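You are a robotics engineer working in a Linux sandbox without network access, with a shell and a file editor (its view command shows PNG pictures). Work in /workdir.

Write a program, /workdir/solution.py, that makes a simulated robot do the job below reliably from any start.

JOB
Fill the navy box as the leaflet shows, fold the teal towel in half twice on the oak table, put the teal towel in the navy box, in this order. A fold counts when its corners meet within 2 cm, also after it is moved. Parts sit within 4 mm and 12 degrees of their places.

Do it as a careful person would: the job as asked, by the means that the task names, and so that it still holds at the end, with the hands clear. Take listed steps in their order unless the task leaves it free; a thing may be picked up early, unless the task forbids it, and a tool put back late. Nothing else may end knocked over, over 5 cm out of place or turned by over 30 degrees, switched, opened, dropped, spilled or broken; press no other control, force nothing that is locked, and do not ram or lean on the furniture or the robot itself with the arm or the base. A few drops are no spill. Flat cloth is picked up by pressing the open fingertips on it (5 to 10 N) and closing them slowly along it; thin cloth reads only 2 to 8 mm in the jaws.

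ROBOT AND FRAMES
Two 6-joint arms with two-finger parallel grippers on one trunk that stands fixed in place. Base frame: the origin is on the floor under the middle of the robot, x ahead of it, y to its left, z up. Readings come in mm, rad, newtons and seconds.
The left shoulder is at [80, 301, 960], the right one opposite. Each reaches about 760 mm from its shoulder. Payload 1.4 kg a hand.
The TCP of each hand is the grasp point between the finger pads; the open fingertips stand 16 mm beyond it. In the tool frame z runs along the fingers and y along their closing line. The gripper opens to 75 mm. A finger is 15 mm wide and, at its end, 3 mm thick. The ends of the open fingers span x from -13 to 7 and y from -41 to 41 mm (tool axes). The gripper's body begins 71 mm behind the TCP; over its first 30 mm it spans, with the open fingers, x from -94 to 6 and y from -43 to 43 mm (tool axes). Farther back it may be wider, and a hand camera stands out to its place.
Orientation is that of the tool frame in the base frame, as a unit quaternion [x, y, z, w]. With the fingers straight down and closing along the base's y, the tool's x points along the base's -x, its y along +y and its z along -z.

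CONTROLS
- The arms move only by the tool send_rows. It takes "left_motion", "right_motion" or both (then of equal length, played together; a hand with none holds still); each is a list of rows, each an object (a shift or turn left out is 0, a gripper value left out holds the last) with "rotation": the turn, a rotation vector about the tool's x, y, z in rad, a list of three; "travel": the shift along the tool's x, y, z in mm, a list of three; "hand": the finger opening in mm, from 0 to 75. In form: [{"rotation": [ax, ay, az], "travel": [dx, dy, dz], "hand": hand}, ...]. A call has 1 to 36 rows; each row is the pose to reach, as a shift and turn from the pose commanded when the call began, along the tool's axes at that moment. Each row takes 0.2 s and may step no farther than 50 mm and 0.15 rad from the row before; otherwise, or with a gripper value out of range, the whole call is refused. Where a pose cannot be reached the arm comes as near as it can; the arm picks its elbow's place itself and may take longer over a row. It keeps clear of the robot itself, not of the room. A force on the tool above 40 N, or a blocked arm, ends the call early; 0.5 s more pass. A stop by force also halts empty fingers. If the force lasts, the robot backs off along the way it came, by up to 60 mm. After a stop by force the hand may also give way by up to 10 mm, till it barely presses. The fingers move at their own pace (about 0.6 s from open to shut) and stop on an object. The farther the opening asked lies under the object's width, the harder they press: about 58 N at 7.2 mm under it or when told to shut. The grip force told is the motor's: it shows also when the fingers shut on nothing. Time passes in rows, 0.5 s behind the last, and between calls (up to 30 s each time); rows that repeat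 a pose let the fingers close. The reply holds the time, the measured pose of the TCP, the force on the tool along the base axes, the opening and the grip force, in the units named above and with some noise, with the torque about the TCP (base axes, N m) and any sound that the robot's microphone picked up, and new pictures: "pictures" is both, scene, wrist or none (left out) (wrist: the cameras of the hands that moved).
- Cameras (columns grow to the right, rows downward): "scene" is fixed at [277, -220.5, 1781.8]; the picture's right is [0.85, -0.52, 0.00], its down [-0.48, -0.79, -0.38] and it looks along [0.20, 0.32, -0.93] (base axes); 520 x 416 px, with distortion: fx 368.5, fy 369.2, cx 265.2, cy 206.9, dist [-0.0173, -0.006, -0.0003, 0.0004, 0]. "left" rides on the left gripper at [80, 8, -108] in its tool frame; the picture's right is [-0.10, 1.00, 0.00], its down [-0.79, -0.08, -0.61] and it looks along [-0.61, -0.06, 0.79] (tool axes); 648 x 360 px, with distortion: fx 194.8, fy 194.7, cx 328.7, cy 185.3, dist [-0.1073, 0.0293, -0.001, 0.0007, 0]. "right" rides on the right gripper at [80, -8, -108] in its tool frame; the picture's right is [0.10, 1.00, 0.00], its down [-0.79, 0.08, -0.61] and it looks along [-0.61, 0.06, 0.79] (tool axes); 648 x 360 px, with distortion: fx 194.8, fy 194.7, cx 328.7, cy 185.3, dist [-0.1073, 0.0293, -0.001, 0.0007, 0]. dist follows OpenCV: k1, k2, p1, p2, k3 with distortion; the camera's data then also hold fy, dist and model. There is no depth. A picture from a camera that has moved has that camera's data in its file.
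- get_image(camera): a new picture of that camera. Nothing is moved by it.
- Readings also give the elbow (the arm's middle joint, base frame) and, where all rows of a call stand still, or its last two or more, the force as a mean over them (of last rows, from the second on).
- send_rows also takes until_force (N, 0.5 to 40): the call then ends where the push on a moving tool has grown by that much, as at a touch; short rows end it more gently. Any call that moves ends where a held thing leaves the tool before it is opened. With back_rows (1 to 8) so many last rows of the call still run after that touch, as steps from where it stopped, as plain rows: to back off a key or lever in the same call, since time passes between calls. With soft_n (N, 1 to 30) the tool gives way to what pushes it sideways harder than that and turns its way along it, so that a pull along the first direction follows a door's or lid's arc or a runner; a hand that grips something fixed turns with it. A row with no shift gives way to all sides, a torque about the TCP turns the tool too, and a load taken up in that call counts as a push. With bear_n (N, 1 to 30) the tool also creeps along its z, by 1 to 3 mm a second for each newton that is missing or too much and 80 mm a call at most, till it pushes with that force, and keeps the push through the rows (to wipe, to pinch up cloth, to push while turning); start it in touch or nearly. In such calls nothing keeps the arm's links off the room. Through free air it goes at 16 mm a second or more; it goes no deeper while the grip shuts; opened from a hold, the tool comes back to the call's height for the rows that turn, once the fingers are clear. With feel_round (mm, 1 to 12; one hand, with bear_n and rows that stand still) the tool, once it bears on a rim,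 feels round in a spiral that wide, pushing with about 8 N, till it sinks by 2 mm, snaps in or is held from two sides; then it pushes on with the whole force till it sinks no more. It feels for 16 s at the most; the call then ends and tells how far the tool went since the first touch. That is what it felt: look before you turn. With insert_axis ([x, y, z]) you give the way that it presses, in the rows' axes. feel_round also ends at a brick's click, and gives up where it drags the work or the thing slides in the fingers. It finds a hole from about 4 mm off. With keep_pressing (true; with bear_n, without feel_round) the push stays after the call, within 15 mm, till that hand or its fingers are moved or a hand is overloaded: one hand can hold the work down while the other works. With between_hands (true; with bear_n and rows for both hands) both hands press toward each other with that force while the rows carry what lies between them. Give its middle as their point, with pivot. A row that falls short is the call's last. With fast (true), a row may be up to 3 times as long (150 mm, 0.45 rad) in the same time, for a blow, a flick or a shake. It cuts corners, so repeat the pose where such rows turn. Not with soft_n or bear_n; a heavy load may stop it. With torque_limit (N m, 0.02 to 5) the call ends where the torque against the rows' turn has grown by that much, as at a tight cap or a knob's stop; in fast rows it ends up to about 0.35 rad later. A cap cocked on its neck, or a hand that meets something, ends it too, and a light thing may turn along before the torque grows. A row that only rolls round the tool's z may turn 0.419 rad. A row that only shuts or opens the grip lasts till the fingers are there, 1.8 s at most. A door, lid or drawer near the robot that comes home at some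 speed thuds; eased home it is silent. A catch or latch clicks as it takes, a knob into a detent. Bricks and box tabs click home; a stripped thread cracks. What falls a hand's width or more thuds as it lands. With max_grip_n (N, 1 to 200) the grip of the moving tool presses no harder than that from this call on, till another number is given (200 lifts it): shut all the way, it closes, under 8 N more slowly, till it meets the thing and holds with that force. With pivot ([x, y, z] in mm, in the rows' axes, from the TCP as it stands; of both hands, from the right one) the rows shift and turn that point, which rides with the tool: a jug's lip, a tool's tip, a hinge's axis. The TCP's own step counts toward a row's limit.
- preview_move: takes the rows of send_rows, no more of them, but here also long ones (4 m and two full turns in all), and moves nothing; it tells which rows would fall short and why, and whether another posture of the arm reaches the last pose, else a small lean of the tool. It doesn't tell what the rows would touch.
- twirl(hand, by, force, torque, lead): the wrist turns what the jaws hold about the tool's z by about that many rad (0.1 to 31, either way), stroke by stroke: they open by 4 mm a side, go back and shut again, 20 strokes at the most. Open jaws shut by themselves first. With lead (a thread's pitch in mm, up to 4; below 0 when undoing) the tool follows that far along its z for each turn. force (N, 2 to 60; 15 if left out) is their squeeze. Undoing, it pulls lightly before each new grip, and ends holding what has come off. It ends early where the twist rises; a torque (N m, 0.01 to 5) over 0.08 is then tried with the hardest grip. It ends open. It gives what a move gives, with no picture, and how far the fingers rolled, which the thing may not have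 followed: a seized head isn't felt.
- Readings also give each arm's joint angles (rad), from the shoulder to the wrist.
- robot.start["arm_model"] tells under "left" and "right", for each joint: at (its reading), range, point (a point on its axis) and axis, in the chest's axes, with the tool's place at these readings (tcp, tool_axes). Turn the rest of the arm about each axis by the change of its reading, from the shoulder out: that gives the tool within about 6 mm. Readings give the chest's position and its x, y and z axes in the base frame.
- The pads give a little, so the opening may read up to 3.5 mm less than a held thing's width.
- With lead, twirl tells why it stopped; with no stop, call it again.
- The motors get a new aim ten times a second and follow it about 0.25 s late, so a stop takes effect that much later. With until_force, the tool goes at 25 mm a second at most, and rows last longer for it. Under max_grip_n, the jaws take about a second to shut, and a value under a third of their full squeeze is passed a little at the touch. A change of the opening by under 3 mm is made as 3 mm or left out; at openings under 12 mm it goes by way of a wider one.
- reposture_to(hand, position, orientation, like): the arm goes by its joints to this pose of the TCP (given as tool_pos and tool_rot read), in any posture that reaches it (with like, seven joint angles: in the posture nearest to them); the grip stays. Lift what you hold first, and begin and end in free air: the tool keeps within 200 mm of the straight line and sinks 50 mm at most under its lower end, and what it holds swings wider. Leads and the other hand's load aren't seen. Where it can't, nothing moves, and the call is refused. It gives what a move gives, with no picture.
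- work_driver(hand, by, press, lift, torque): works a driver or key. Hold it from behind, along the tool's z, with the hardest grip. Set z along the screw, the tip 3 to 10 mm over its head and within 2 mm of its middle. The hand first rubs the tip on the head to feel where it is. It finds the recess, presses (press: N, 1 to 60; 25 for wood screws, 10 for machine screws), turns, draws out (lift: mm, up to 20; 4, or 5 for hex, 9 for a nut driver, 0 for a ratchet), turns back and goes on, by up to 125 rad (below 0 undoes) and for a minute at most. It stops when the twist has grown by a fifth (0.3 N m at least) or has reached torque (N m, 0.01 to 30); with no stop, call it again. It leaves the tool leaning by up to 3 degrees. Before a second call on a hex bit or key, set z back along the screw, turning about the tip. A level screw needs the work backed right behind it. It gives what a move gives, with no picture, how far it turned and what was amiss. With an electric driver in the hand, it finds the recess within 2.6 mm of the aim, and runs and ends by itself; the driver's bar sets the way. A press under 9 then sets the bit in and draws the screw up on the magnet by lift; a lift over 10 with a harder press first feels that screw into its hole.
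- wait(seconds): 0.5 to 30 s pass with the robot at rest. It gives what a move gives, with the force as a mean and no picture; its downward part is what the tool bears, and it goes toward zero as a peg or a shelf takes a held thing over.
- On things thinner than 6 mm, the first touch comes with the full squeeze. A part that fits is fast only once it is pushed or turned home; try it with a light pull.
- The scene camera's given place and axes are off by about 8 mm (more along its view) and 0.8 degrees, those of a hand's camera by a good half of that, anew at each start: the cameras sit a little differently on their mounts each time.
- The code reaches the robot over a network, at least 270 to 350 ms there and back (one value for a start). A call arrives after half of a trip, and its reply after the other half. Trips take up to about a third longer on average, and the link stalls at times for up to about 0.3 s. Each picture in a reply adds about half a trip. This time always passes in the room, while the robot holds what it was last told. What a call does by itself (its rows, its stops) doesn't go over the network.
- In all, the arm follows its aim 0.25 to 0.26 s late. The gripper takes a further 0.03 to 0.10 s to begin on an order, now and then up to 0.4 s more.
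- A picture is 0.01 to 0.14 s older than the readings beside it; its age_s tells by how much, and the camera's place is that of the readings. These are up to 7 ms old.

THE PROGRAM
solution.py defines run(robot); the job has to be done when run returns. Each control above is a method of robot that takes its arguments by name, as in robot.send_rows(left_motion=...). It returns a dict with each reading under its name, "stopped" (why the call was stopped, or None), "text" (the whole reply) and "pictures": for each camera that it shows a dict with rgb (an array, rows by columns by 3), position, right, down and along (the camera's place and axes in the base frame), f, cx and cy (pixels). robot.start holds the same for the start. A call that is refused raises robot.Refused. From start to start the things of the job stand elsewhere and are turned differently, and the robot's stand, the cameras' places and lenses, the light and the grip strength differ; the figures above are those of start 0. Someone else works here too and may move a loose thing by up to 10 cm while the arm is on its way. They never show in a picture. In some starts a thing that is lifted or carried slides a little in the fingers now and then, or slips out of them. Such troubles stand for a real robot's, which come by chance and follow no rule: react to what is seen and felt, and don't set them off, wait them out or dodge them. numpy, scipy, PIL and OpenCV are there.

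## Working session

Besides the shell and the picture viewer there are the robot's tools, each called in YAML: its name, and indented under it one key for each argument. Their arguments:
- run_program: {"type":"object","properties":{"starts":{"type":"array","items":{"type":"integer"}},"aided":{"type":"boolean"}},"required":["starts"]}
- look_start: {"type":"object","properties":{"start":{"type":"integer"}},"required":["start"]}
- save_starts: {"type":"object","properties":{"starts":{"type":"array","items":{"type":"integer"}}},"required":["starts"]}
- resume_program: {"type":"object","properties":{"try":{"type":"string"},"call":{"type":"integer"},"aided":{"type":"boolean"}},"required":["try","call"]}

Start 0 reads:
clock: 0.0
left_tool_pos: [321.5, 312.5, 1020.8]
left_tool_rot: [0.001, 1.0, 0.002, 0.001]
left_ft_force: [0.4, -0.8, 0.1]
left_ft_torque: [-0.01, 0.0, 0.01]
left_gripper_width: 74.9
left_finger_force: 0.1
left_joint angles: [-0.038, 0.138, 0.0, 1.515, 1.487, 1.574, -0.04]
left_elbow: [115.8, 302.0, 1221.1]
right_tool_pos: [271.3, -15.2, 960.1]
right_tool_rot: [-0.002, 1.0, 0.002, -0.003]
right_ft_force: [-0.2, 0.0, -0.4]
right_ft_torque: [-0.03, -0.01, -0.02]
right_gripper_width: 74.9
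right_finger_force: 0.0
right_joint angles: [0.838, 0.433, 0.0, 1.375, 1.335, 1.566, 0.834]
right_elbow: [147.1, -203.0, 1200.1]
chest position: [0.2, -0.0, 959.8]
chest axes: [[1.0, -0.0004, 0.0], [0.0004, 1.0, 0.0], [0.0, 0.0, 1.0]]
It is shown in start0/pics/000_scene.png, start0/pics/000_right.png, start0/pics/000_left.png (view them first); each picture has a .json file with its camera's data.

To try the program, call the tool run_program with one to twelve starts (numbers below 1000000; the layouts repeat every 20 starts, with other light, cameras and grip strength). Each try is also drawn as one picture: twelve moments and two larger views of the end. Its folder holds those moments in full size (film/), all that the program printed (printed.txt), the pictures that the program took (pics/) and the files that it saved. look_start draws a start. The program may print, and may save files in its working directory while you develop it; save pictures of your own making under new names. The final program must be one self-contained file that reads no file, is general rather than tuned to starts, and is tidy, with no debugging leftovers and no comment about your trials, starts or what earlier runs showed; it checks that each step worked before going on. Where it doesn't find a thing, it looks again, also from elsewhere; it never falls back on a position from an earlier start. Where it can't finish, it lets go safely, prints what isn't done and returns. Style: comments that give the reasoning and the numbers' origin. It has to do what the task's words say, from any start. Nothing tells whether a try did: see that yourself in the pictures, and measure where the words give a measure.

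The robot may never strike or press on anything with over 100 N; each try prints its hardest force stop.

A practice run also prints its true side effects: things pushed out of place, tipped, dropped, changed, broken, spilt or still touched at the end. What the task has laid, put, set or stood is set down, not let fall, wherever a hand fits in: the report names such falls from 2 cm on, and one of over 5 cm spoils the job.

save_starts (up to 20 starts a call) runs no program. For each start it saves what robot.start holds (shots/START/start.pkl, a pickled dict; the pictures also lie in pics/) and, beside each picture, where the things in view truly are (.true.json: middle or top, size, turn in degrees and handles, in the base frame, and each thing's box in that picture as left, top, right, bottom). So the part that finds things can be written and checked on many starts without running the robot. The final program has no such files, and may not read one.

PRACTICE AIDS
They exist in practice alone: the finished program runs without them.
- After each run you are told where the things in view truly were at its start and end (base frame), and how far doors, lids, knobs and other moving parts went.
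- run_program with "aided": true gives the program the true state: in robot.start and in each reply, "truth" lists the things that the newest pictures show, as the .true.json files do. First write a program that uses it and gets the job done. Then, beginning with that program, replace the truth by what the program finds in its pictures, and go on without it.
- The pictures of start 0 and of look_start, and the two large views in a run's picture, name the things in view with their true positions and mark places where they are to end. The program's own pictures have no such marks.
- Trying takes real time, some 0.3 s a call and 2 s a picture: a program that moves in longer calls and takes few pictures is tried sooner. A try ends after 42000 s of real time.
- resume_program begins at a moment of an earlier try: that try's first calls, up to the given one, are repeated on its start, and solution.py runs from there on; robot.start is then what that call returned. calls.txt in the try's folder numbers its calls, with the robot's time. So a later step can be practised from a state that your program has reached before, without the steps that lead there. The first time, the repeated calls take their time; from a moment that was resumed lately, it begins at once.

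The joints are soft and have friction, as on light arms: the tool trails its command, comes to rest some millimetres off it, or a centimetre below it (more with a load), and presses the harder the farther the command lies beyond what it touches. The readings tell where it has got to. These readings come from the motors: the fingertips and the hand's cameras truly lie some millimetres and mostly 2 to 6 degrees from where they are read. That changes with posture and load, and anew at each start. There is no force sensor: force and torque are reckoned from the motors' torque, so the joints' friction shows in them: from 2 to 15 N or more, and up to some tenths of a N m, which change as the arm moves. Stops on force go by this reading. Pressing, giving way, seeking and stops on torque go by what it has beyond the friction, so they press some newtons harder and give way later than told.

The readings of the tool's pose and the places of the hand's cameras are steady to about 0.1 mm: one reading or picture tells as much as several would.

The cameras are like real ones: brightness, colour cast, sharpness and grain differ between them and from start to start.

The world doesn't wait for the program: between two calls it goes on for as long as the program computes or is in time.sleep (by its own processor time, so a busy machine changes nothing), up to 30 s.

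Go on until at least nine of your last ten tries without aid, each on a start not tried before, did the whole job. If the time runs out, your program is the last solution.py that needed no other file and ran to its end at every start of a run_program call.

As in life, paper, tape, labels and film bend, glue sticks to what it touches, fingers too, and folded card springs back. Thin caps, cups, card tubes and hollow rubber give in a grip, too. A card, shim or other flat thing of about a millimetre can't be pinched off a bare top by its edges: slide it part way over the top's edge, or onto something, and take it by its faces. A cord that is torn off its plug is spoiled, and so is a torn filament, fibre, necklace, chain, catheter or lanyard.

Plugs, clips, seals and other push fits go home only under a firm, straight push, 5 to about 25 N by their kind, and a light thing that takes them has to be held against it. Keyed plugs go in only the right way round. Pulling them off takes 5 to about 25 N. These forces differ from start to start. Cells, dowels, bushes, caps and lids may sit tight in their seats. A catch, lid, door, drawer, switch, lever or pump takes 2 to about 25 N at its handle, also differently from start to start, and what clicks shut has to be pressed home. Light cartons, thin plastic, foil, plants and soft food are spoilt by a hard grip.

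```bash
cd /workdir; ls -laR . | head -50; cat start0/pics/*.json; nproc; free -g; python3 -c "import cv2, scipy, numpy; print(cv2.__version__, scipy.__version__, numpy.__version__)"
```

```text
.:
total 16
drwxr-xr-x  4 agent agent 4096 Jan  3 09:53 .
drwxr-xr-x 22 root  root  4096 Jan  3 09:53 ..
drwxr-xr-x  2 agent agent 4096 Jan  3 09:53 pics
drwxr-xr-x  3 agent agent 4096 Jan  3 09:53 start0

./pics:
total 8
drwxr-xr-x 2 agent agent 4096 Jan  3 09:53 .
drwxr-xr-x 4 agent agent 4096 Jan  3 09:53 ..

./start0:
total 12
drwxr-xr-x 3 agent agent 4096 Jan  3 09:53 .
drwxr-xr-x 4 agent agent 4096 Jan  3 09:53 ..
drwxr-xr-x 2 agent agent 4096 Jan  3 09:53 pics

./start0/pics:
total 1096
drwxr-xr-x 2 agent agent   4096 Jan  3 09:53 .
drwxr-xr-x 3 agent agent   4096 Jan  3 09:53 ..
-rw-r--r-- 1 agent agent    274 Jan  1  1970 000_left.json
-rw-r--r-- 1 agent agent 380610 Jan  1  1970 000_left.png
-rw-r--r-- 1 agent agent    274 Jan  1  1970 000_right.json
-rw-r--r-- 1 agent agent 359804 Jan  1  1970 000_right.png
-rw-r--r-- 1 agent agent    273 Jan  1  1970 000_scene.json
-rw-r--r-- 1 agent agent 359624 Jan  1  1970 000_scene.png
{"position": [242.5, 320.4, 1128.2], "right": [0.0998, 0.995, 0.0042], "down": [0.7855, -0.0813, 0.6135], "along": [0.6109, -0.0579, -0.7896], "f": 194.8, "cx": 328.7, "cy": 185.3, "fy": 194.7, "dist": [-0.1073, 0.0293, -0.001, 0.0007, 0], "model": "radial", "age_s": 0.047}{"position": [191.2, -22.8, 1067.7], "right": [-0.1007, 0.9949, 0.0033], "down": [0.7894, 0.0778, 0.6089], "along": [0.6055, 0.0639, -0.7933], "f": 194.8, "cx": 328.7, "cy": 185.3, "fy": 194.7, "dist": [-0.1073, 0.0293, -0.001, 0.0007, 0], "model": "radial", "age_s": 0.031}{"position": [277.0, -220.5, 1781.8], "right": [0.8542, -0.5199, 0.0], "down": [-0.4816, -0.7912, -0.377], "along":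 [0.196, 0.322, -0.9262], "f": 368.5, "cx": 265.2, "cy": 206.9, "fy": 369.2, "dist": [-0.0173, -0.006, -0.0003, 0.0004, 0], "model": "radial", "age_s": 0.092}2
               total        used        free      shared  buff/cache   available
Mem:               3           0           3           0           0           3
Swap:              0           0           0
4.12.0 1.16.1 2.3.5
```

View /workdir/start0/pics/000_scene.png

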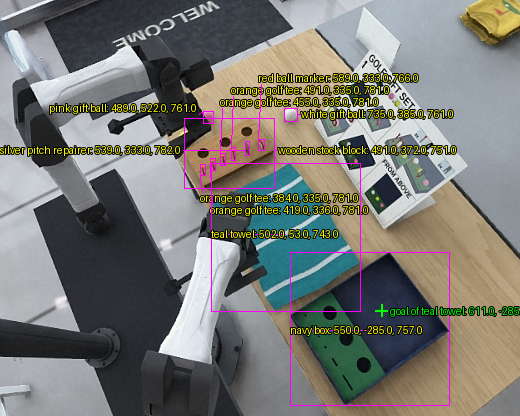

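View /workdir/start0/pics/000_right.png

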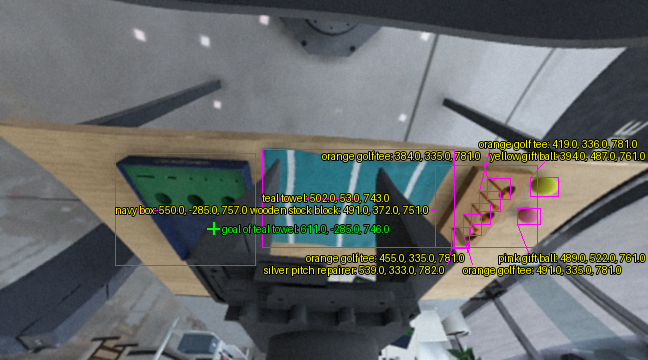

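View /workdir/start0/pics/000_left.png

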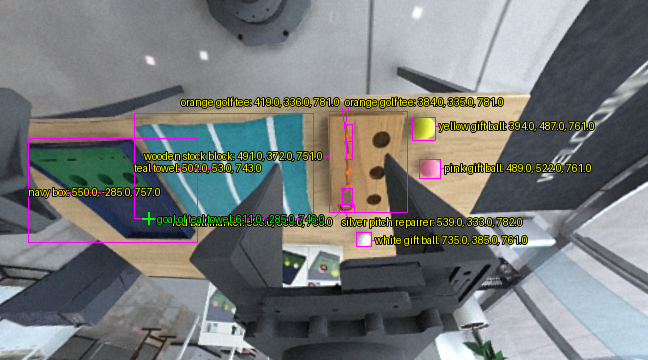

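save_starts:
  starts: [0,1,2,3,4,5,6,7,8,9,10,11,12,13,14,15,16,17,18,19]

```text
shots/0: start.pkl, pics/000_scene.true.json, pics/000_right.true.json, pics/000_left.true.json
shots/1: start.pkl, pics/000_scene.true.json, pics/000_right.true.json, pics/000_left.true.json
shots/2: start.pkl, pics/000_scene.true.json, pics/000_right.true.json, pics/000_left.true.json
shots/3: start.pkl, pics/000_scene.true.json, pics/000_right.true.json, pics/000_left.true.json
shots/4: start.pkl, pics/000_scene.true.json, pics/000_right.true.json, pics/000_left.true.json
shots/5: start.pkl, pics/000_scene.true.json, pics/000_right.true.json, pics/000_left.true.json
shots/6: start.pkl, pics/000_scene.true.json, pics/000_right.true.json, pics/000_left.true.json
shots/7: start.pkl, pics/000_scene.true.json, pics/000_right.true.json, pics/000_left.true.json
shots/8: start.pkl, pics/000_scene.true.json, pics/000_right.true.json, pics/000_left.true.json
shots/9: start.pkl, pics/000_scene.true.json, pics/000_right.true.json, pics/000_left.true.json
shots/10: start.pkl, pics/000_scene.true.json, pics/000_right.true.json, pics/000_left.true.json
shots/11: start.pkl, pics/000_scene.true.json, pics/000_right.true.json, pics/000_left.true.json
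shots/12: start.pkl, pics/000_scene.true.json, pics/000_right.true.json, pics/000_left.true.json
shots/13: start.pkl, pics/000_scene.true.json, pics/000_right.true.json, pics/000_left.true.json
shots/14: start.pkl, pics/000_scene.true.json, pics/000_right.true.json, pics/000_left.true.json
shots/15: start.pkl, pics/000_scene.true.json, pics/000_right.true.json, pics/000_left.true.json
shots/16: start.pkl, pics/000_scene.true.json, pics/000_right.true.json, pics/000_left.true.json
shots/17: start.pkl, pics/000_scene.true.json, pics/000_right.true.json, pics/000_left.true.json
shots/18: start.pkl, pics/000_scene.true.json, pics/000_right.true.json, pics/000_left.true.json
shots/19: start.pkl, pics/000_scene.true.json, pics/000_right.true.json, pics/000_left.true.json
```

```bash
cd /workdir; ls -R shots/0; cat shots/0/pics/000_scene.true.json; echo; python3 -c "
import pickle
d=pickle.load(open('shots/0/start.pkl','rb'))
for k,v in d.items():
    if k=='pictures':
        for c,p in v.items(): print(c,{a:(b if a!='rgb' else b.shape) for a,b in p.items()})
    else: print(k, v)
"
```

```text
shots/0:
pics
start.pkl

shots/0/pics:
000_left.json
000_left.png
000_left.true.json
000_right.json
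000_right.png
000_right.true.json
000_scene.json
000_scene.png
000_scene.true.json
{"time_s": 0.0, "things": [{"name": "white gift ball", "centre": [735.0, 385.0, 761.0], "size": [43.0, 43.0, 43.0], "yaw": 12.0, "tilt": 0, "foot_top_z": [740.0, 783.0], "box": [284, 108, 297, 121]}, {"name": "yellow gift ball", "centre": [394.0, 487.0, 761.0], "size": [43.0, 43.0, 43.0], "yaw": -163.0, "tilt": 0, "foot_top_z": [740.0, 783.0]}, {"name": "pink gift ball", "centre": [489.0, 522.0, 761.0], "size": [43.0, 43.0, 43.0], "yaw": -95.0, "tilt": 0, "foot_top_z": [740.0, 783.0], "box": [203, 111, 213, 123]}, {"name": "orange golf tee", "centre": [384.0, 335.0, 781.0], "size": [12.0, 12.0, 70.0], "yaw": -91.0, "tilt": 2, "foot_top_z": [746.0, 816.0], "box": [200, 164, 205, 175]}, {"name": "orange golf tee", "centre": [419.0, 336.0, 781.0], "size": [12.0, 12.0, 70.0], "yaw": -91.0, "tilt": 2, "foot_top_z": [746.0, 816.0], "box": [210, 158, 215, 170]}, {"name": "orange golf tee", "centre": [455.0, 335.0, 781.0], "size": [12.0, 12.0, 70.0], "yaw": -91.0, "tilt": 2, "foot_top_z": [746.0, 816.0], "box": [220, 153, 225, 165]}, {"name": "orange golf tee", "centre": [491.0, 335.0, 781.0], "size": [12.0, 12.0, 70.0], "yaw": -91.0, "tilt": 2, "foot_top_z": [746.0, 816.0], "box": [231, 147, 235, 160]}, {"name": "silver pitch repairer", "centre": [539.0, 333.0, 782.0], "size": [22.0, 4.0, 72.0], "yaw": -91.0, "tilt": 2, "foot_top_z": [746.0, 818.0], "box": [245, 141, 249, 155]}, {"name": "red ball marker", "centre": [589.0, 333.0, 766.0], "size": [40.0, 40.0, 4.0], "yaw": -91.0, "tilt": 92, "foot_top_z": [746.0, 786.0], "box": [258, 139, 264, 150]}, {"name": "teal towel", "centre": [502.0, 53.0, 743.0], "corners": [[357.0, -129.0, 743.0], [635.0, -141.0, 743.0], [638.0, 240.0, 745.0], [360.0, 252.0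, 743.0]], "top_z": 746.0, "own_corners": [[360.0, 252.0, 743.0], [357.0, -129.0, 743.0], [635.0, -141.0, 743.0], [638.0, 240.0, 745.0]], "lies_open": 1.0, "box": [211, 163, 360, 311]}, {"name": "oak table", "top": [690.0, 50.0, 740.0], "size": [1280.0, 680.0], "yaw": -90.0}, {"name": "navy box", "top": [611.0, -285.0, 746.0], "size": [238.0, 196.0], "yaw": -90.0}, {"name": "wooden stock block", "centre": [491.0, 372.0, 751.0], "size": [145.0, 250.0, 22.0], "yaw": -91.0, "tilt": 0, "foot_top_z": [740.0, 762.0], "box": [184, 118, 274, 188]}, {"name": "navy box", "centre": [550.0, -285.0, 757.0], "size": [250.0, 330.0, 34.0], "yaw": -90.0, "tilt": 0, "foot_top_z": [740.0, 774.0], "box": [290, 252, 449, 405]}]}
stopped None
text clock: 0.0
left_tool_pos: [321.5, 312.5, 1020.8]
left_tool_rot: [0.001, 1.0, 0.002, 0.001]
left_ft_force: [0.4, -0.8, 0.1]
left_ft_torque: [-0.01, 0.0, 0.01]
left_gripper_width: 74.9
left_finger_force: 0.1
left_joint angles: [-0.038, 0.138, 0.0, 1.515, 1.487, 1.574, -0.04]
left_elbow: [115.8, 302.0, 1221.1]
right_tool_pos: [271.3, -15.2, 960.1]
right_tool_rot: [-0.002, 1.0, 0.002, -0.003]
right_ft_force: [-0.2, 0.0, -0.4]
right_ft_torque: [-0.03, -0.01, -0.02]
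right_gripper_width: 74.9
right_finger_force: 0.0
right_joint angles: [0.838, 0.433, 0.0, 1.375, 1.335, 1.566, 0.834]
right_elbow: [147.1, -203.0, 1200.1]
chest position: [0.2, -0.0, 959.8]
chest axes: [[1.0, -0.0004, 0.0], [0.0004, 1.0, 0.0], [0.0, 0.0, 1.0]]
clock 0.0
left_tool_pos [321.5, 312.5, 1020.8]
left_tool_rot [0.001, 1.0, 0.002, 0.001]
left_ft_force [0.4, -0.8, 0.1]
left_ft_torque [-0.01, 0.0, 0.01]
left_gripper_width 74.9
left_finger_force 0.1
left_joint angles [-0.038, 0.138, 0.0, 1.515, 1.487, 1.574, -0.04]
left_elbow [115.8, 302.0, 1221.1]
right_tool_pos [271.3, -15.2, 960.1]
right_tool_rot [-0.002, 1.0, 0.002, -0.003]
right_ft_force [-0.2, 0.0, -0.4]
right_ft_torque [-0.03, -0.01, -0.02]
right_gripper_width 74.9
right_finger_force 0.0
right_joint angles [0.838, 0.433, 0.0, 1.375, 1.335, 1.566, 0.834]
right_elbow [147.1, -203.0, 1200.1]
chest position [0.2, -0.0, 959.8]
chest axes [[1.0, -0.0004, 0.0], [0.0004, 1.0, 0.0], [0.0, 0.0, 1.0]]
scene {'position': array([ 277. , -220.5, 1781.8]), 'right': array([ 0.8542, -0.5199,  0.    ]), 'down': array([-0.4816, -0.7912, -0.377 ]), 'along': array([ 0.196 ,  0.322 , -0.9262]), 'f': 368.5, 'cx': 265.2, 'cy': 206.9, 'fy': 369.2, 'dist': array([-0.0173, -0.006 , -0.0003,  0.0004,  0.    ]), 'model': 'radial', 'age_s': 0.092, 'rgb': (416, 520, 3)}
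right {'position': array([ 191.2,  -22.8, 1067.7]), 'right': array([-0.1007,  0.9949,  0.0033]), 'down': array([0.7894, 0.0778, 0.6089]), 'along': array([ 0.6055,  0.0639, -0.7933]), 'f': 194.8, 'cx': 328.7, 'cy': 185.3, 'fy': 194.7, 'dist': array([-0.1073,  0.0293, -0.001 ,  0.0007,  0.    ]), 'model': 'radial', 'age_s': 0.031, 'rgb': (360, 648, 3)}
left {'position': array([ 242.5,  320.4, 1128.2]), 'right': array([0.0998, 0.995 , 0.0042]), 'down': array([ 0.7855, -0.0813,  0.6135]), 'along': array([ 0.6109, -0.0579, -0.7896]), 'f': 194.8, 'cx': 328.7, 'cy': 185.3, 'fy': 194.7, 'dist': array([-0.1073,  0.0293, -0.001 ,  0.0007,  0.    ]), 'model': 'radial', 'age_s': 0.047, 'rgb': (360, 648, 3)}
arm_model {'left': {'at': [-0.0391, 0.13806, 0.0, 1.51442, 1.48754, 1.57481, -0.04032], 'range': [[-2.58309, 3.01942], [-1.53589, 2.05949], [0.0, 0.0], [0.03491, 3.05433], [-1.53589, 1.53589], [0.03491, 3.10669], [-2.05949, 2.05949]], 'point': [[60.0, 300.0, -40.9], [80.0, 300.8, 0.0], [80.0, 300.8, 0.0], [116.3, 302.2, 261.5], [365.2, 311.9, 301.3], [404.8, 313.5, 227.3], [365.3, 312.1, 192.0]], 'axis': [[0.0, 0.0, -1.0], [-0.0392, 0.9992, 0.0], [0.0, 0.0, 0.0], [-0.0392, 0.9992, 0.0], [-0.0392, 0.9992, 0.0], [0.9992, 0.0392, 0.0015], [-0.0013, -0.004, 1.0]], 'slides': [False, False, False, False, False, False, False], 'tcp': [321.5, 312.7, 60.9], 'tool_axes': [[-1.0, 0.0012, -0.0013], [0.0012, 1.0, 0.004], [0.0013, 0.004, -1.0]]}, 'right': {'at': [0.83811, 0.43284, 0.0, 1.37514, 1.335, 1.56486, 0.83374], 'range': [[-2.58309, 3.01942], [-1.53589, 2.05949], [0.0, 0.0], [0.03491, 3.05433], [-1.53589, 1.53589], [0.03491, 3.10669], [-2.05949, 2.05949]], 'point': [[60.0, -300.0, -40.9], [73.4, -285.1, 0.0], [73.4, -285.1, 0.0], [147.4, -202.8, 239.7], [316.2, -15.3, 240.4], [342.5, 14.0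, 166.4], [315.9, -15.3, 131.1]], 'axis': [[0.0, 0.0, 1.0], [-0.7433, 0.6689, 0.0], [0.0, 0.0, 0.0], [-0.7433, 0.6689, 0.0], [-0.7433, 0.6689, 0.0], [-0.6689, -0.7433, 0.0013], [-0.0052, 0.003, -1.0]], 'slides': [False, False, False, False, False, False, False], 'tcp': [271.3, -15.1, 0.3], 'tool_axes': [[-1.0, -0.0043, 0.0052], [-0.0043, 1.0, 0.003], [-0.0052, 0.003, -1.0]]}}
```

```bash
cd /workdir; mkdir -p dev view; cat > dev/mont.py <<'E'
import pickle,cv2,numpy as np,sys
for g in range(0,20,6):
    ims=[]
    for s in range(g,min(g+6,20)):
        d=pickle.load(open(f'shots/{s}/start.pkl','rb'))
        im=d['pictures']['scene']['rgb'][:,:,::-1].copy()
        cv2.putText(im,str(s),(5,25),0,1,(0,0,255),2)
        ims.append(im)
    while len(ims)<6: ims.append(np.zeros_like(ims[0]))
    cv2.imwrite(f'view/m{g}.png',np.vstack([np.hstack(ims[:3]),np.hstack(ims[3:])]))
d=pickle.load(open(f'shots/0/start.pkl','rb'))
im=d['pictures']['scene']['rgb'][:,:,::-1]
cv2.imwrite('view/a.png',cv2.resize(im,None,fx=3,fy=3,interpolation=cv2.INTER_CUBIC))
E
python3 dev/mont.py
```

```text
(no output)
```

View /workdir/view/a.png

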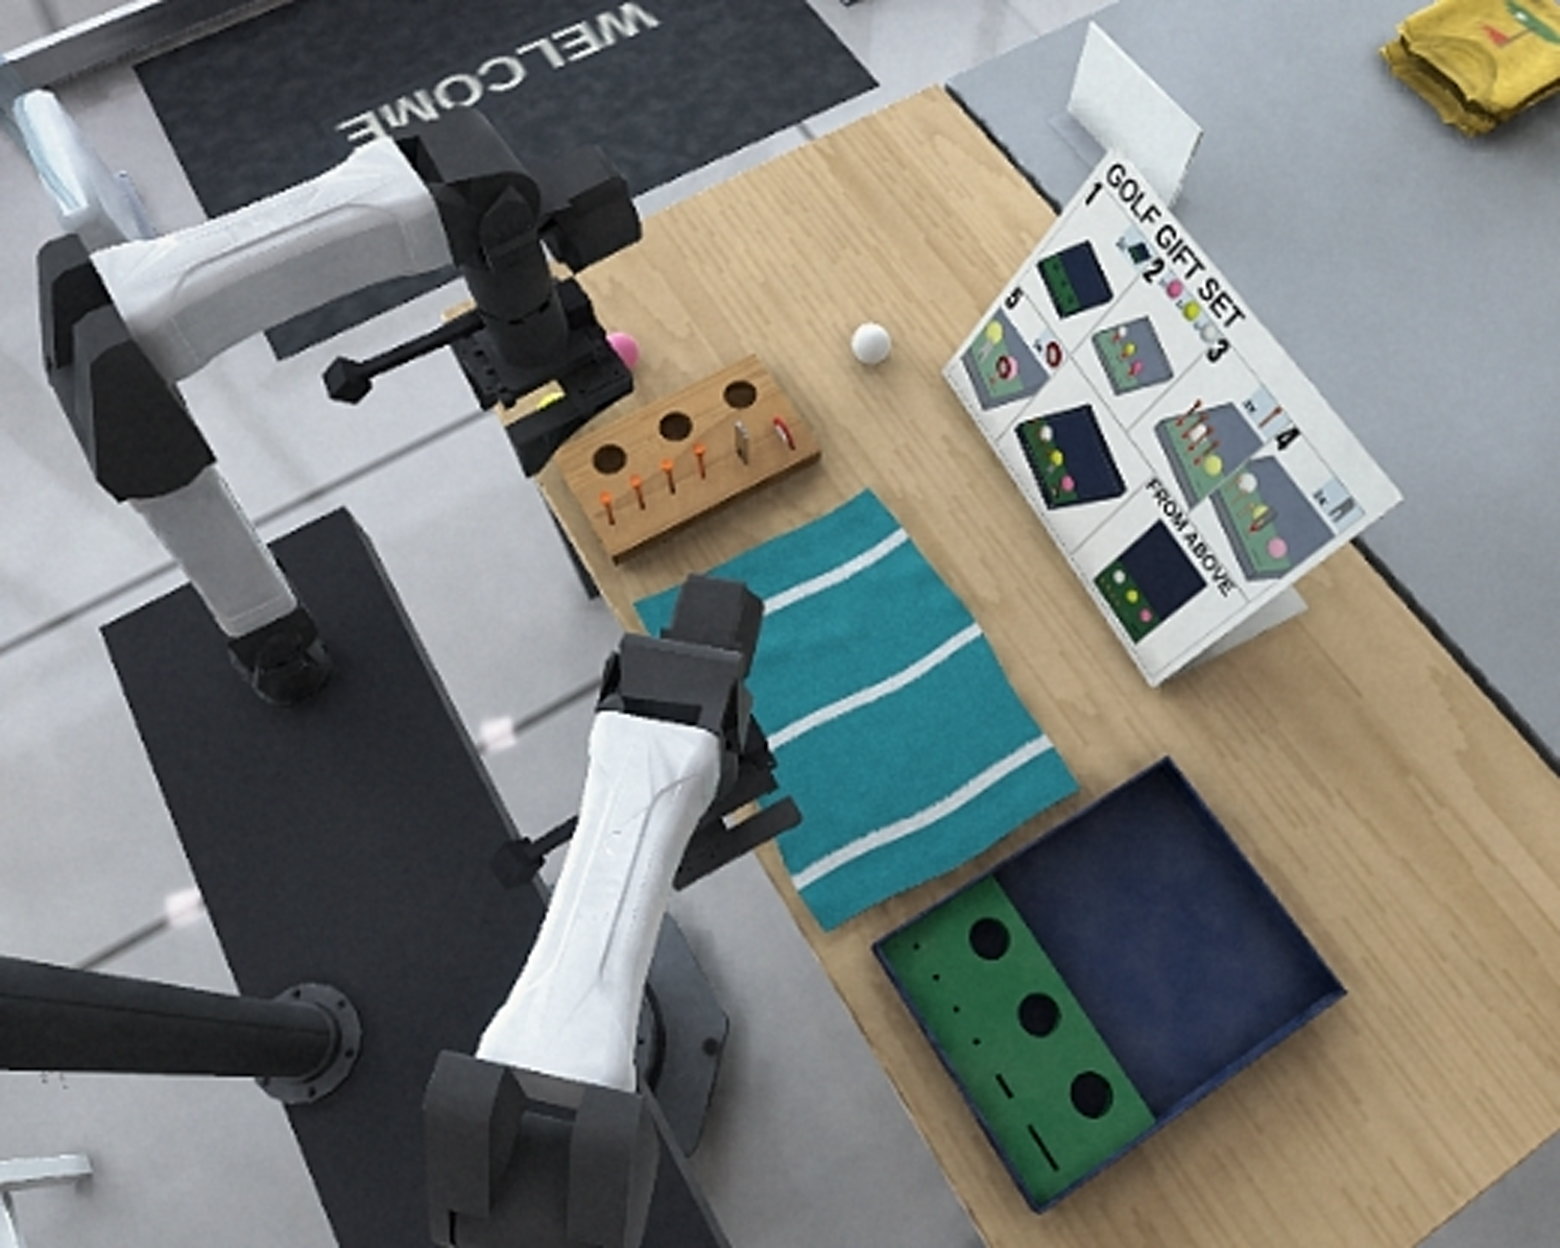

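View /workdir/view/m0.png

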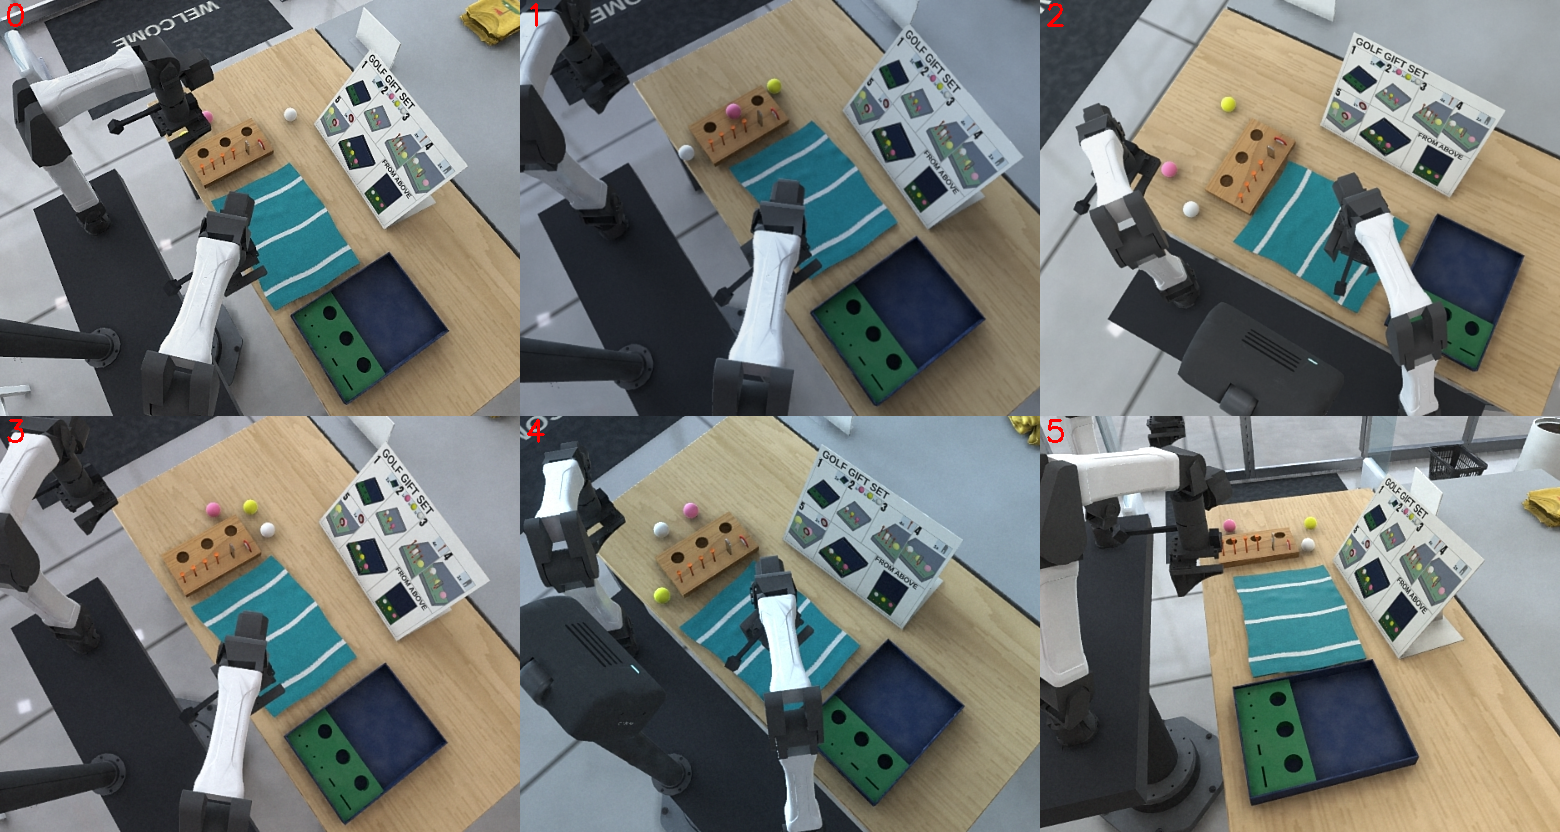

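View /workdir/view/m6.png

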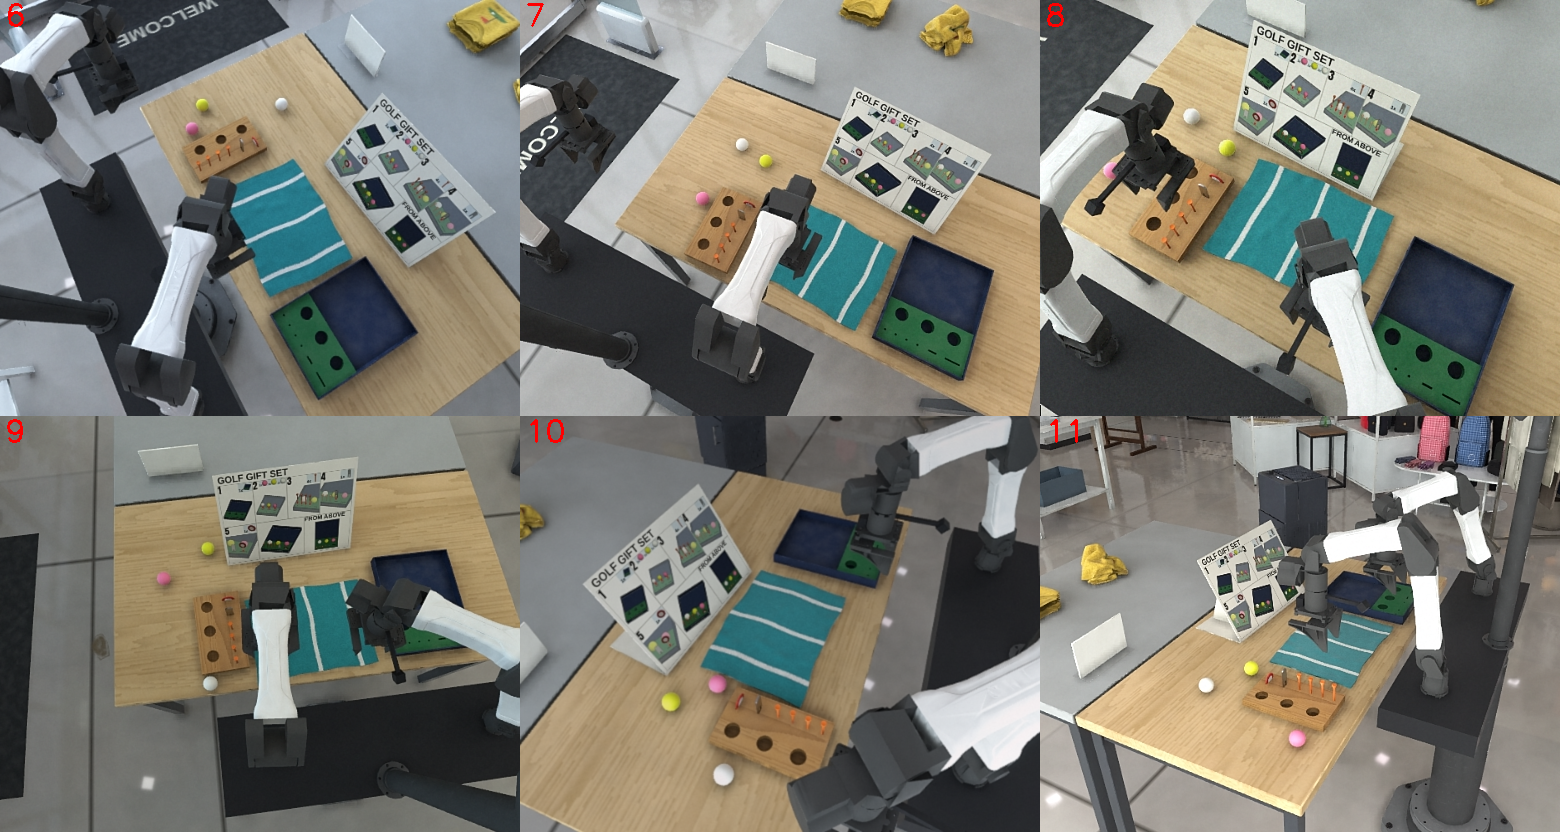

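View /workdir/view/m12.png

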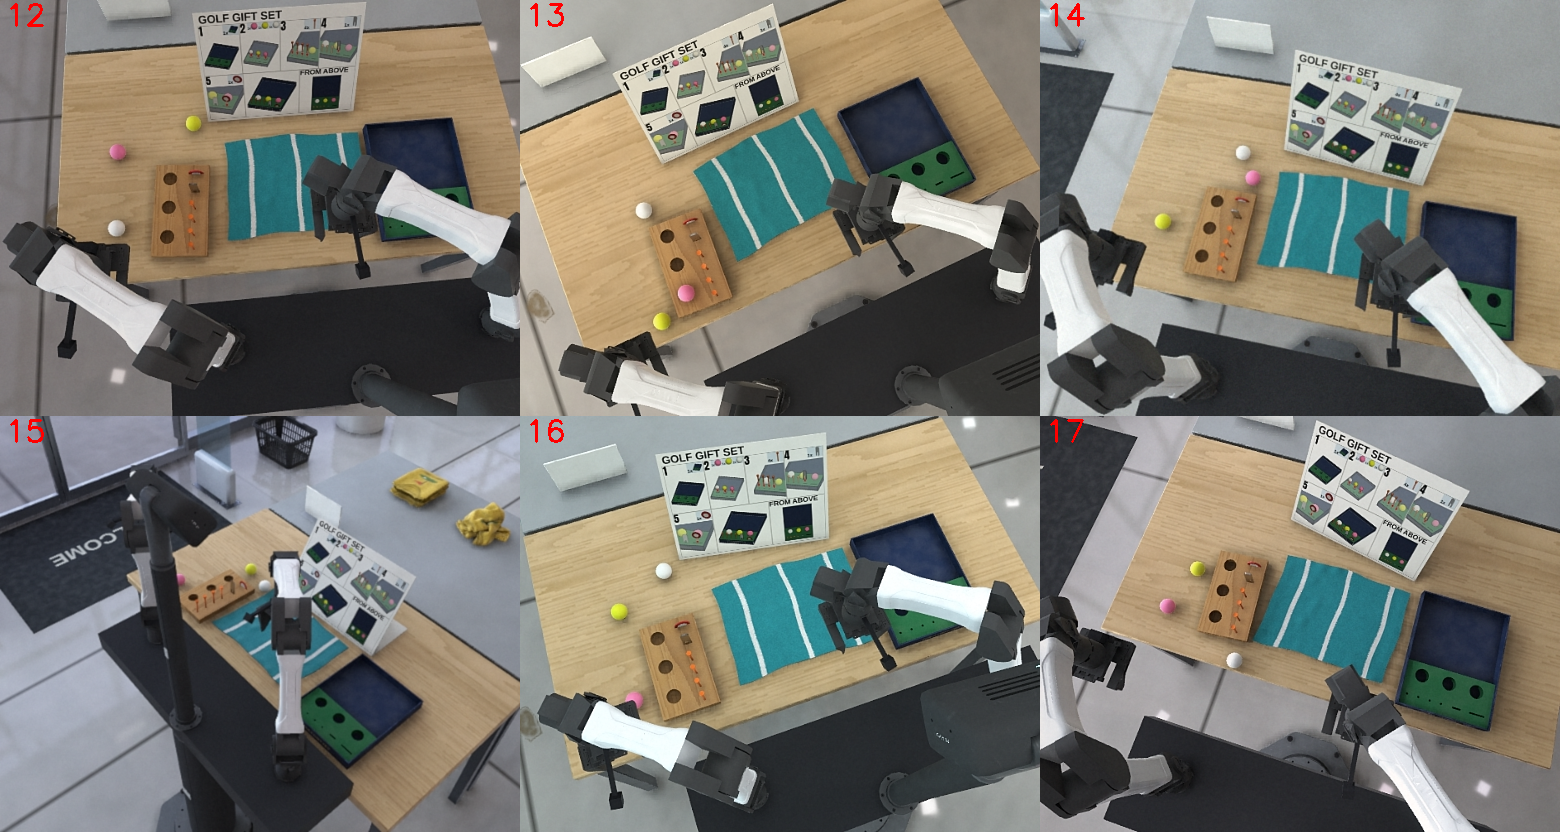

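```bash
cd /workdir; cat > dev/summ.py <<'E'
import pickle,json,numpy as np
for s in range(20):
    d=pickle.load(open(f'shots/{s}/start.pkl','rb'))
    T={}
    for c in ['scene','left','right']:
        for t in json.load(open(f'shots/{s}/pics/000_{c}.true.json'))['things']:
            k=t['name']+('_top' if 'top' in t else '')
            if 'tee' in k: k+=str(t['centre'][0])
            T[k]=t
    p=d['pictures']['scene']
    print('---',s,'cam',p['position'],p['f'],p['rgb'].shape,d['pictures']['left']['f'],d['pictures']['left']['rgb'].shape,'L',d['left_tool_pos'],'R',d['right_tool_pos'],'chest',d['chest position'])
    o=[]
    for k,t in T.items():
        if 'tee' in k or 'repairer' in k or 'marker' in k: continue
        if 'towel' in k: o.append('towel '+str([[int(x) for x in c[:2]] for c in t['corners']]))
        elif 'ball' in k: o.append(k[:3]+str([int(x) for x in t['centre']]))
        else: o.append(k[:6]+str([int(x) for x in t.get('centre',t.get('top'))])+str(int(t['yaw'])))
    print('   ',' '.join(o))
E
python3 dev/summ.py
```

```text
--- 0 cam [ 277.  -220.5 1781.8] 368.5 (416, 520, 3) 194.8 (360, 648, 3) L [321.5, 312.5, 1020.8] R [271.3, -15.2, 960.1] chest [0.2, -0.0, 959.8]
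    whi[735, 385, 761] yel[394, 487, 761] pin[489, 522, 761] towel [[357, -129], [635, -141], [638, 240], [360, 252]] oak ta[690, 50, 740]-90 navy b[611, -285, 746]-90 wooden[491, 372, 751]-91 navy b[550, -285, 757]-90
--- 1 cam [ 209.9 -186.8 1794.6] 424.5 (416, 520, 3) 194.8 (360, 648, 3) L [183.6, 524.8, 992.9] R [272.9, -15.1, 959.8] chest [-0.0, 0.1, 960.1]
    whi[305, 432, 761] yel[629, 479, 761] pin[480, 465, 773] towel [[383, -45], [662, -53], [658, 328], [379, 335]] oak ta[640, 100, 740]-90 navy b[561, -235, 746]-90 navy b[500, -235, 757]-90 wooden[475, 432, 751]-90
--- 2 cam [ -11.1  -59.1 2179.8] 552.8 (416, 520, 3) 194.8 (360, 648, 3) L [187.2, 526.5, 960.8] R [272.6, -9.1, 980.9] chest [0.1, -0.1, 960.0]
    whi[267, 434, 761] yel[591, 507, 761] pin[339, 548, 761] towel [[508, -109], [523, 271], [245, 292], [230, -88]] oak ta[540, 50, 740]-90 navy b[461, -285, 746]-90 navy b[400, -285, 757]-90 wooden[458, 356, 751]-92
--- 3 cam [ 258.7 -137.7 1833.4] 412.9 (416, 520, 3) 194.8 (360, 648, 3) L [208.1, 513.7, 990.8] R [271.4, -19.1, 960.6] chest [0.2, -0.0, 959.8]
    whi[634, 341, 761] yel[635, 433, 761] pin[538, 486, 761] towel [[342, -109], [620, -105], [601, 275], [322, 271]] oak ta[640, 50, 740]-90 navy b[561, -285, 746]-90 wooden[457, 370, 751]-92 navy b[500, -285, 757]-90
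--- 4 cam [   7.8 -284.4 2085.7] 552.8 (416, 520, 3) 194.8 (360, 648, 3) L [162.5, 541.5, 960.3] R [269.7, 36.2, 959.9] chest [-0.1, 0.1, 960.1]
    whi[363, 558, 761] yel[232, 397, 761] pin[465, 548, 761] towel [[231, -76], [510, -69], [485, 311], [207, 303]] oak ta[540, 100, 740]-90 navy b[461, -235, 746]-90 wooden[407, 414, 751]-98 navy b[400, -235, 757]-90 leafle[702, 101, 873]-86
--- 5 cam [ 362.6 -742.7 1504.9] 394.4 (416, 520, 3) 194.8 (360, 648, 3) L [226.0, 499.1, 1020.0] R [268.6, -42.3, 961.0] chest [-0.1, -0.1, 959.9]
    whi[637, 289, 761] yel[678, 412, 761] pin[405, 460, 761] towel [[385, -174], [663, -184], [662, 197], [384, 207]] oak ta[640, 0, 740]-90 navy b[561, -335, 746]-90 wooden[475, 332, 751]-90 navy b[500, -335, 757]-90
--- 6 cam [ 293.2 -264.4 1808.8] 350.3 (416, 520, 3) 194.8 (360, 648, 3) L [223.6, 505.9, 1001.1] R [267.8, -52.1, 1007.8] chest [0.1, -0.1, 959.8]
    whi[732, 383, 761] yel[488, 523, 761] pin[414, 453, 761] towel [[637, -194], [659, 185], [382, 212], [360, -168]] oak ta[640, 0, 740]-90 navy b[561, -335, 746]-90 wooden[475, 332, 751]-90 navy b[500, -335, 757]-90
--- 7 cam [  40.5 -415.5 1869.8] 388.4 (416, 520, 3) 194.8 (360, 648, 3) L [314.1, 351.7, 958.8] R [276.8, -280.6, 1015.9] chest [-0.0, -0.1, 960.0]
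    whi[679, 74, 761] yel[656, -32, 761] pin[439, 84, 761] towel [[559, -538], [580, -158], [302, -132], [282, -512]] oak ta[590, -350, 740]-90 navy b[511, -685, 746]-90 wooden[384, -30, 751]-88
--- 8 cam [ 151.4 -100.2 1833.7] 468.4 (416, 520, 3) 194.8 (360, 648, 3) L [352.4, 354.7, 959.9] R [271.1, -42.0, 961.0] chest [0.0, -0.1, 960.0]
    whi[649, 503, 761] yel[612, 366, 761] pin[415, 590, 761] towel [[372, -101], [651, -96], [630, 284], [352, 279]] oak ta[590, 50, 740]-90 navy b[511, -285, 746]-90 wooden[421, 379, 751]-90 navy b[450, -285, 757]-90
--- 9 cam [  97.8  319.1 1852.8] 371.0 (416, 520, 3) 194.8 (360, 648, 3) L [283.3, 275.8, 1015.5] R [271.4, 16.9, 960.2] chest [-0.0, 0.1, 960.0]
    whi[271, 455, 761] yel[720, 427, 761] pin[629, 578, 761] towel [[277, -64], [555, -53], [526, 326], [248, 315]] oak ta[590, 100, 740]-90 navy b[511, -235, 746]-90 wooden[429, 411, 751]-88 navy b[450, -235, 757]-90
--- 10 cam [ 309.5  667.9 1629.2] 399.1 (416, 520, 3) 194.8 (360, 648, 3) L [227.5, 497.7, 1012.7] R [317.0, -102.8, 960.5] chest [0.0, -0.1, 960.1]
    whi[520, 450, 761] yel[711, 340, 761] pin[628, 258, 761] towel [[686, -160], [698, 220], [421, 240], [409, -141]] oak ta[640, 0, 740]-90 navy b[561, -335, 746]-90 navy b[500, -335, 757]-90 wooden[458, 324, 751]-92
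--- 11 cam [-150.2 1451.1 1730. ] 552.8 (416, 520, 3) 194.8 (360, 648, 3) L [331.2, 349.2, 960.0] R [270.6, -22.6, 960.5] chest [-0.1, 0.2, 960.0]
    whi[678, 444, 761] yel[605, 315, 761] pin[340, 525, 761] towel [[307, -129], [585, -140], [586, 240], [308, 251]] oak ta[590, 50, 740]-90 navy b[511, -285, 746]-90 wooden[425, 382, 751]-90 navy b[450, -285, 757]-90
--- 12 cam [  97.4  229.5 1842.4] 425.8 (416, 520, 3) 194.8 (360, 648, 3) L [170.9, 535.4, 1006.6] R [270.2, 38.8, 959.7] chest [0.1, -0.1, 959.8]
    whi[381, 582, 761] yel[665, 368, 761] pin[597, 580, 761] towel [[327, -85], [605, -95], [604, 286], [326, 296]] oak ta[590, 100, 740]-90 navy b[511, -235, 746]-90 wooden[418, 413, 751]-95 navy b[450, -235, 757]-90
--- 13 cam [ 148.4  224.  2183.3] 552.8 (416, 520, 3) 194.8 (360, 648, 3) L [206.6, 515.2, 987.6] R [269.5, -35.5, 960.9] chest [0.1, -0.0, 960.1]
    whi[630, 428, 761] yel[341, 489, 761] pin[379, 405, 773] towel [[435, -123], [713, -110], [682, 269], [404, 256]] oak ta[640, 50, 740]-90 navy b[561, -285, 746]-90 navy b[500, -285, 757]-90 wooden[452, 369, 751]-93
--- 14 cam [ 169.7   70.3 1833.8] 402.6 (416, 520, 3) 194.8 (360, 648, 3) L [210.7, 515.5, 993.6] R [269.2, -45.8, 1001.1] chest [0.1, 0.1, 959.8]
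    whi[672, 378, 761] yel[424, 549, 761] pin[599, 331, 761] towel [[368, -114], [647, -118], [638, 263], [360, 267]] oak ta[590, 50, 740]-90 navy b[511, -285, 746]-90 wooden[425, 382, 751]-90 navy b[450, -285, 757]-90
--- 15 cam [-455.8 -778.9 2124.2] 552.8 (416, 520, 3) 194.8 (360, 648, 3) L [168.9, 536.1, 1019.6] R [271.9, 23.4, 960.1] chest [0.0, 0.1, 959.9]
    whi[537, 347, 761] yel[559, 453, 761] pin[316, 575, 761] towel [[290, -42], [568, -50], [565, 331], [287, 339]] oak ta[540, 100, 740]-90 navy b[461, -235, 746]-90 navy b[400, -235, 757]-90 wooden[375, 432, 751]-90 leafle[690, 87, 873]-89
--- 16 cam [ -43.4  275.6 2110.1] 552.8 (416, 520, 3) 194.8 (360, 648, 3) L [201.3, 520.9, 959.5] R [272.6, -19.7, 960.1] chest [0.1, -0.1, 960.3]
    whi[693, 350, 761] yel[616, 491, 761] pin[372, 510, 761] towel [[331, -129], [609, -137], [606, 244], [328, 252]] oak ta[590, 50, 740]-90 navy b[511, -285, 746]-90 wooden[425, 382, 751]-90 navy b[450, -285, 757]-90
--- 17 cam [ 254.4   43.7 1831.5] 389.7 (416, 520, 3) 194.8 (360, 648, 3) L [211.7, 513.1, 962.4] R [268.2, -51.1, 959.9] chest [0.2, -0.1, 960.0]
    whi[365, 292, 761] yel[588, 487, 761] pin[456, 528, 761] towel [[706, -129], [714, 251], [437, 267], [429, -113]] oak ta[690, 50, 740]-90 navy b[611, -285, 746]-90 navy b[550, -285, 757]-90 wooden[545, 360, 751]-85
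--- 18 cam [ 140.2 -154.2 2189.6] 552.8 (416, 520, 3) 194.8 (360, 648, 3) L [217.8, 510.5, 1012.2] R [266.5, -60.7, 960.4] chest [-0.1, 0.0, 960.0]
    whi[493, 465, 761] yel[663, 346, 761] pin[360, 454, 761] towel [[348, -178], [626, -153], [578, 224], [301, 200]] oak ta[640, 0, 740]-90 navy b[561, -335, 746]-90 navy b[500, -335, 757]-90 wooden[475, 332, 751]-90
--- 19 cam [  69.4  -55.8 1817.9] 440.5 (416, 520, 3) 194.8 (360, 648, 3) L [175.9, 534.0, 985.1] R [272.1, 1.6, 960.3] chest [-0.0, 0.0, 960.0]
    whi[636, 490, 761] yel[420, 573, 761] pin[538, 363, 761] towel [[253, -49], [531, -48], [516, 332], [238, 331]] oak ta[540, 100, 740]-90 navy b[461, -235, 746]-90 wooden[334, 425, 751]-87 navy b[400, -235, 757]-90
```

```bash
cd /workdir; grep -l leaflet shots/*/pics/*.true.json | head; python3 - <<'E'
import json
for t in json.load(open('shots/4/pics/000_scene.true.json'))['things']:
    if 'leaf' in t['name']: print(t)
import glob
names=set()
for f in glob.glob('shots/*/pics/*.true.json'):
    for t in json.load(open(f))['things']: names.add((t['name'],tuple(t.get('size',[])),tuple(t.keys())))
for n in sorted(names): print(n)
E
cat > dev/leaf.py <<'E'
import pickle,cv2,numpy as np
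box={2:(270,25,475,205),8:(185,10,390,205),12:(185,0,375,130),13:(85,0,285,170),16:(130,10,320,150),4:(255,20,480,205)}
ims=[]
for s,(a,b,c,d) in box.items():
    im=pickle.load(open(f'shots/{s}/start.pkl','rb'))['pictures']['scene']['rgb'][b:d,a:c,::-1]
    ims.append(cv2.resize(im,(640,560),interpolation=cv2.INTER_LANCZOS4))
cv2.imwrite('view/a.png',np.vstack([np.hstack(ims[:3]),np.hstack(ims[3:])]))
E
python3 dev/leaf.py
```

```text
shots/15/pics/000_left.true.json
shots/15/pics/000_right.true.json
shots/15/pics/000_scene.true.json
shots/4/pics/000_left.true.json
shots/4/pics/000_right.true.json
shots/4/pics/000_scene.true.json
{'name': 'leaflet', 'centre': [702.0, 101.0, 873.0], 'size': [420.0, 193.0, 265.0], 'yaw': -86.0, 'tilt': 0, 'foot_top_z': [740.0, 1005.0], 'box': [262, 28, 443, 214]}
('leaflet', (420.0, 193.0, 265.0), ('name', 'centre', 'size', 'yaw', 'tilt', 'foot_top_z', 'box'))
('navy box', (238.0, 196.0), ('name', 'top', 'size', 'yaw'))
('navy box', (250.0, 330.0, 34.0), ('name', 'centre', 'size', 'yaw', 'tilt', 'foot_top_z', 'box'))
('oak table', (1280.0, 680.0), ('name', 'top', 'size', 'yaw'))
('orange golf tee', (12.0, 12.0, 70.0), ('name', 'centre', 'size', 'yaw', 'tilt', 'foot_top_z'))
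('orange golf tee', (12.0, 12.0, 70.0), ('name', 'centre', 'size', 'yaw', 'tilt', 'foot_top_z', 'box'))
('pink gift ball', (43.0, 43.0, 43.0), ('name', 'centre', 'size', 'yaw', 'tilt', 'foot_top_z'))
('pink gift ball', (43.0, 43.0, 43.0), ('name', 'centre', 'size', 'yaw', 'tilt', 'foot_top_z', 'box'))
('red ball marker', (40.0, 40.0, 4.0), ('name', 'centre', 'size', 'yaw', 'tilt', 'foot_top_z'))
('red ball marker', (40.0, 40.0, 4.0), ('name', 'centre', 'size', 'yaw', 'tilt', 'foot_top_z', 'box'))
('silver pitch repairer', (22.0, 4.0, 72.0), ('name', 'centre', 'size', 'yaw', 'tilt', 'foot_top_z'))
('silver pitch repairer', (22.0, 4.0, 72.0), ('name', 'centre', 'size', 'yaw', 'tilt', 'foot_top_z', 'box'))
('teal towel', (), ('name', 'centre', 'corners', 'top_z', 'own_corners', 'lies_open', 'box'))
('white gift ball', (43.0, 43.0, 43.0), ('name', 'centre', 'size', 'yaw', 'tilt', 'foot_top_z'))
('white gift ball', (43.0, 43.0, 43.0), ('name', 'centre', 'size', 'yaw', 'tilt', 'foot_top_z', 'box'))
('wooden stock block', (145.0, 250.0, 22.0), ('name', 'centre', 'size', 'yaw', 'tilt', 'foot_top_z', 'box'))
('yellow gift ball', (43.0, 43.0, 43.0), ('name', 'centre', 'size', 'yaw', 'tilt', 'foot_top_z'))
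('yellow gift ball', (43.0, 43.0, 43.0), ('name', 'centre', 'size', 'yaw', 'tilt', 'foot_top_z', 'box'))
```

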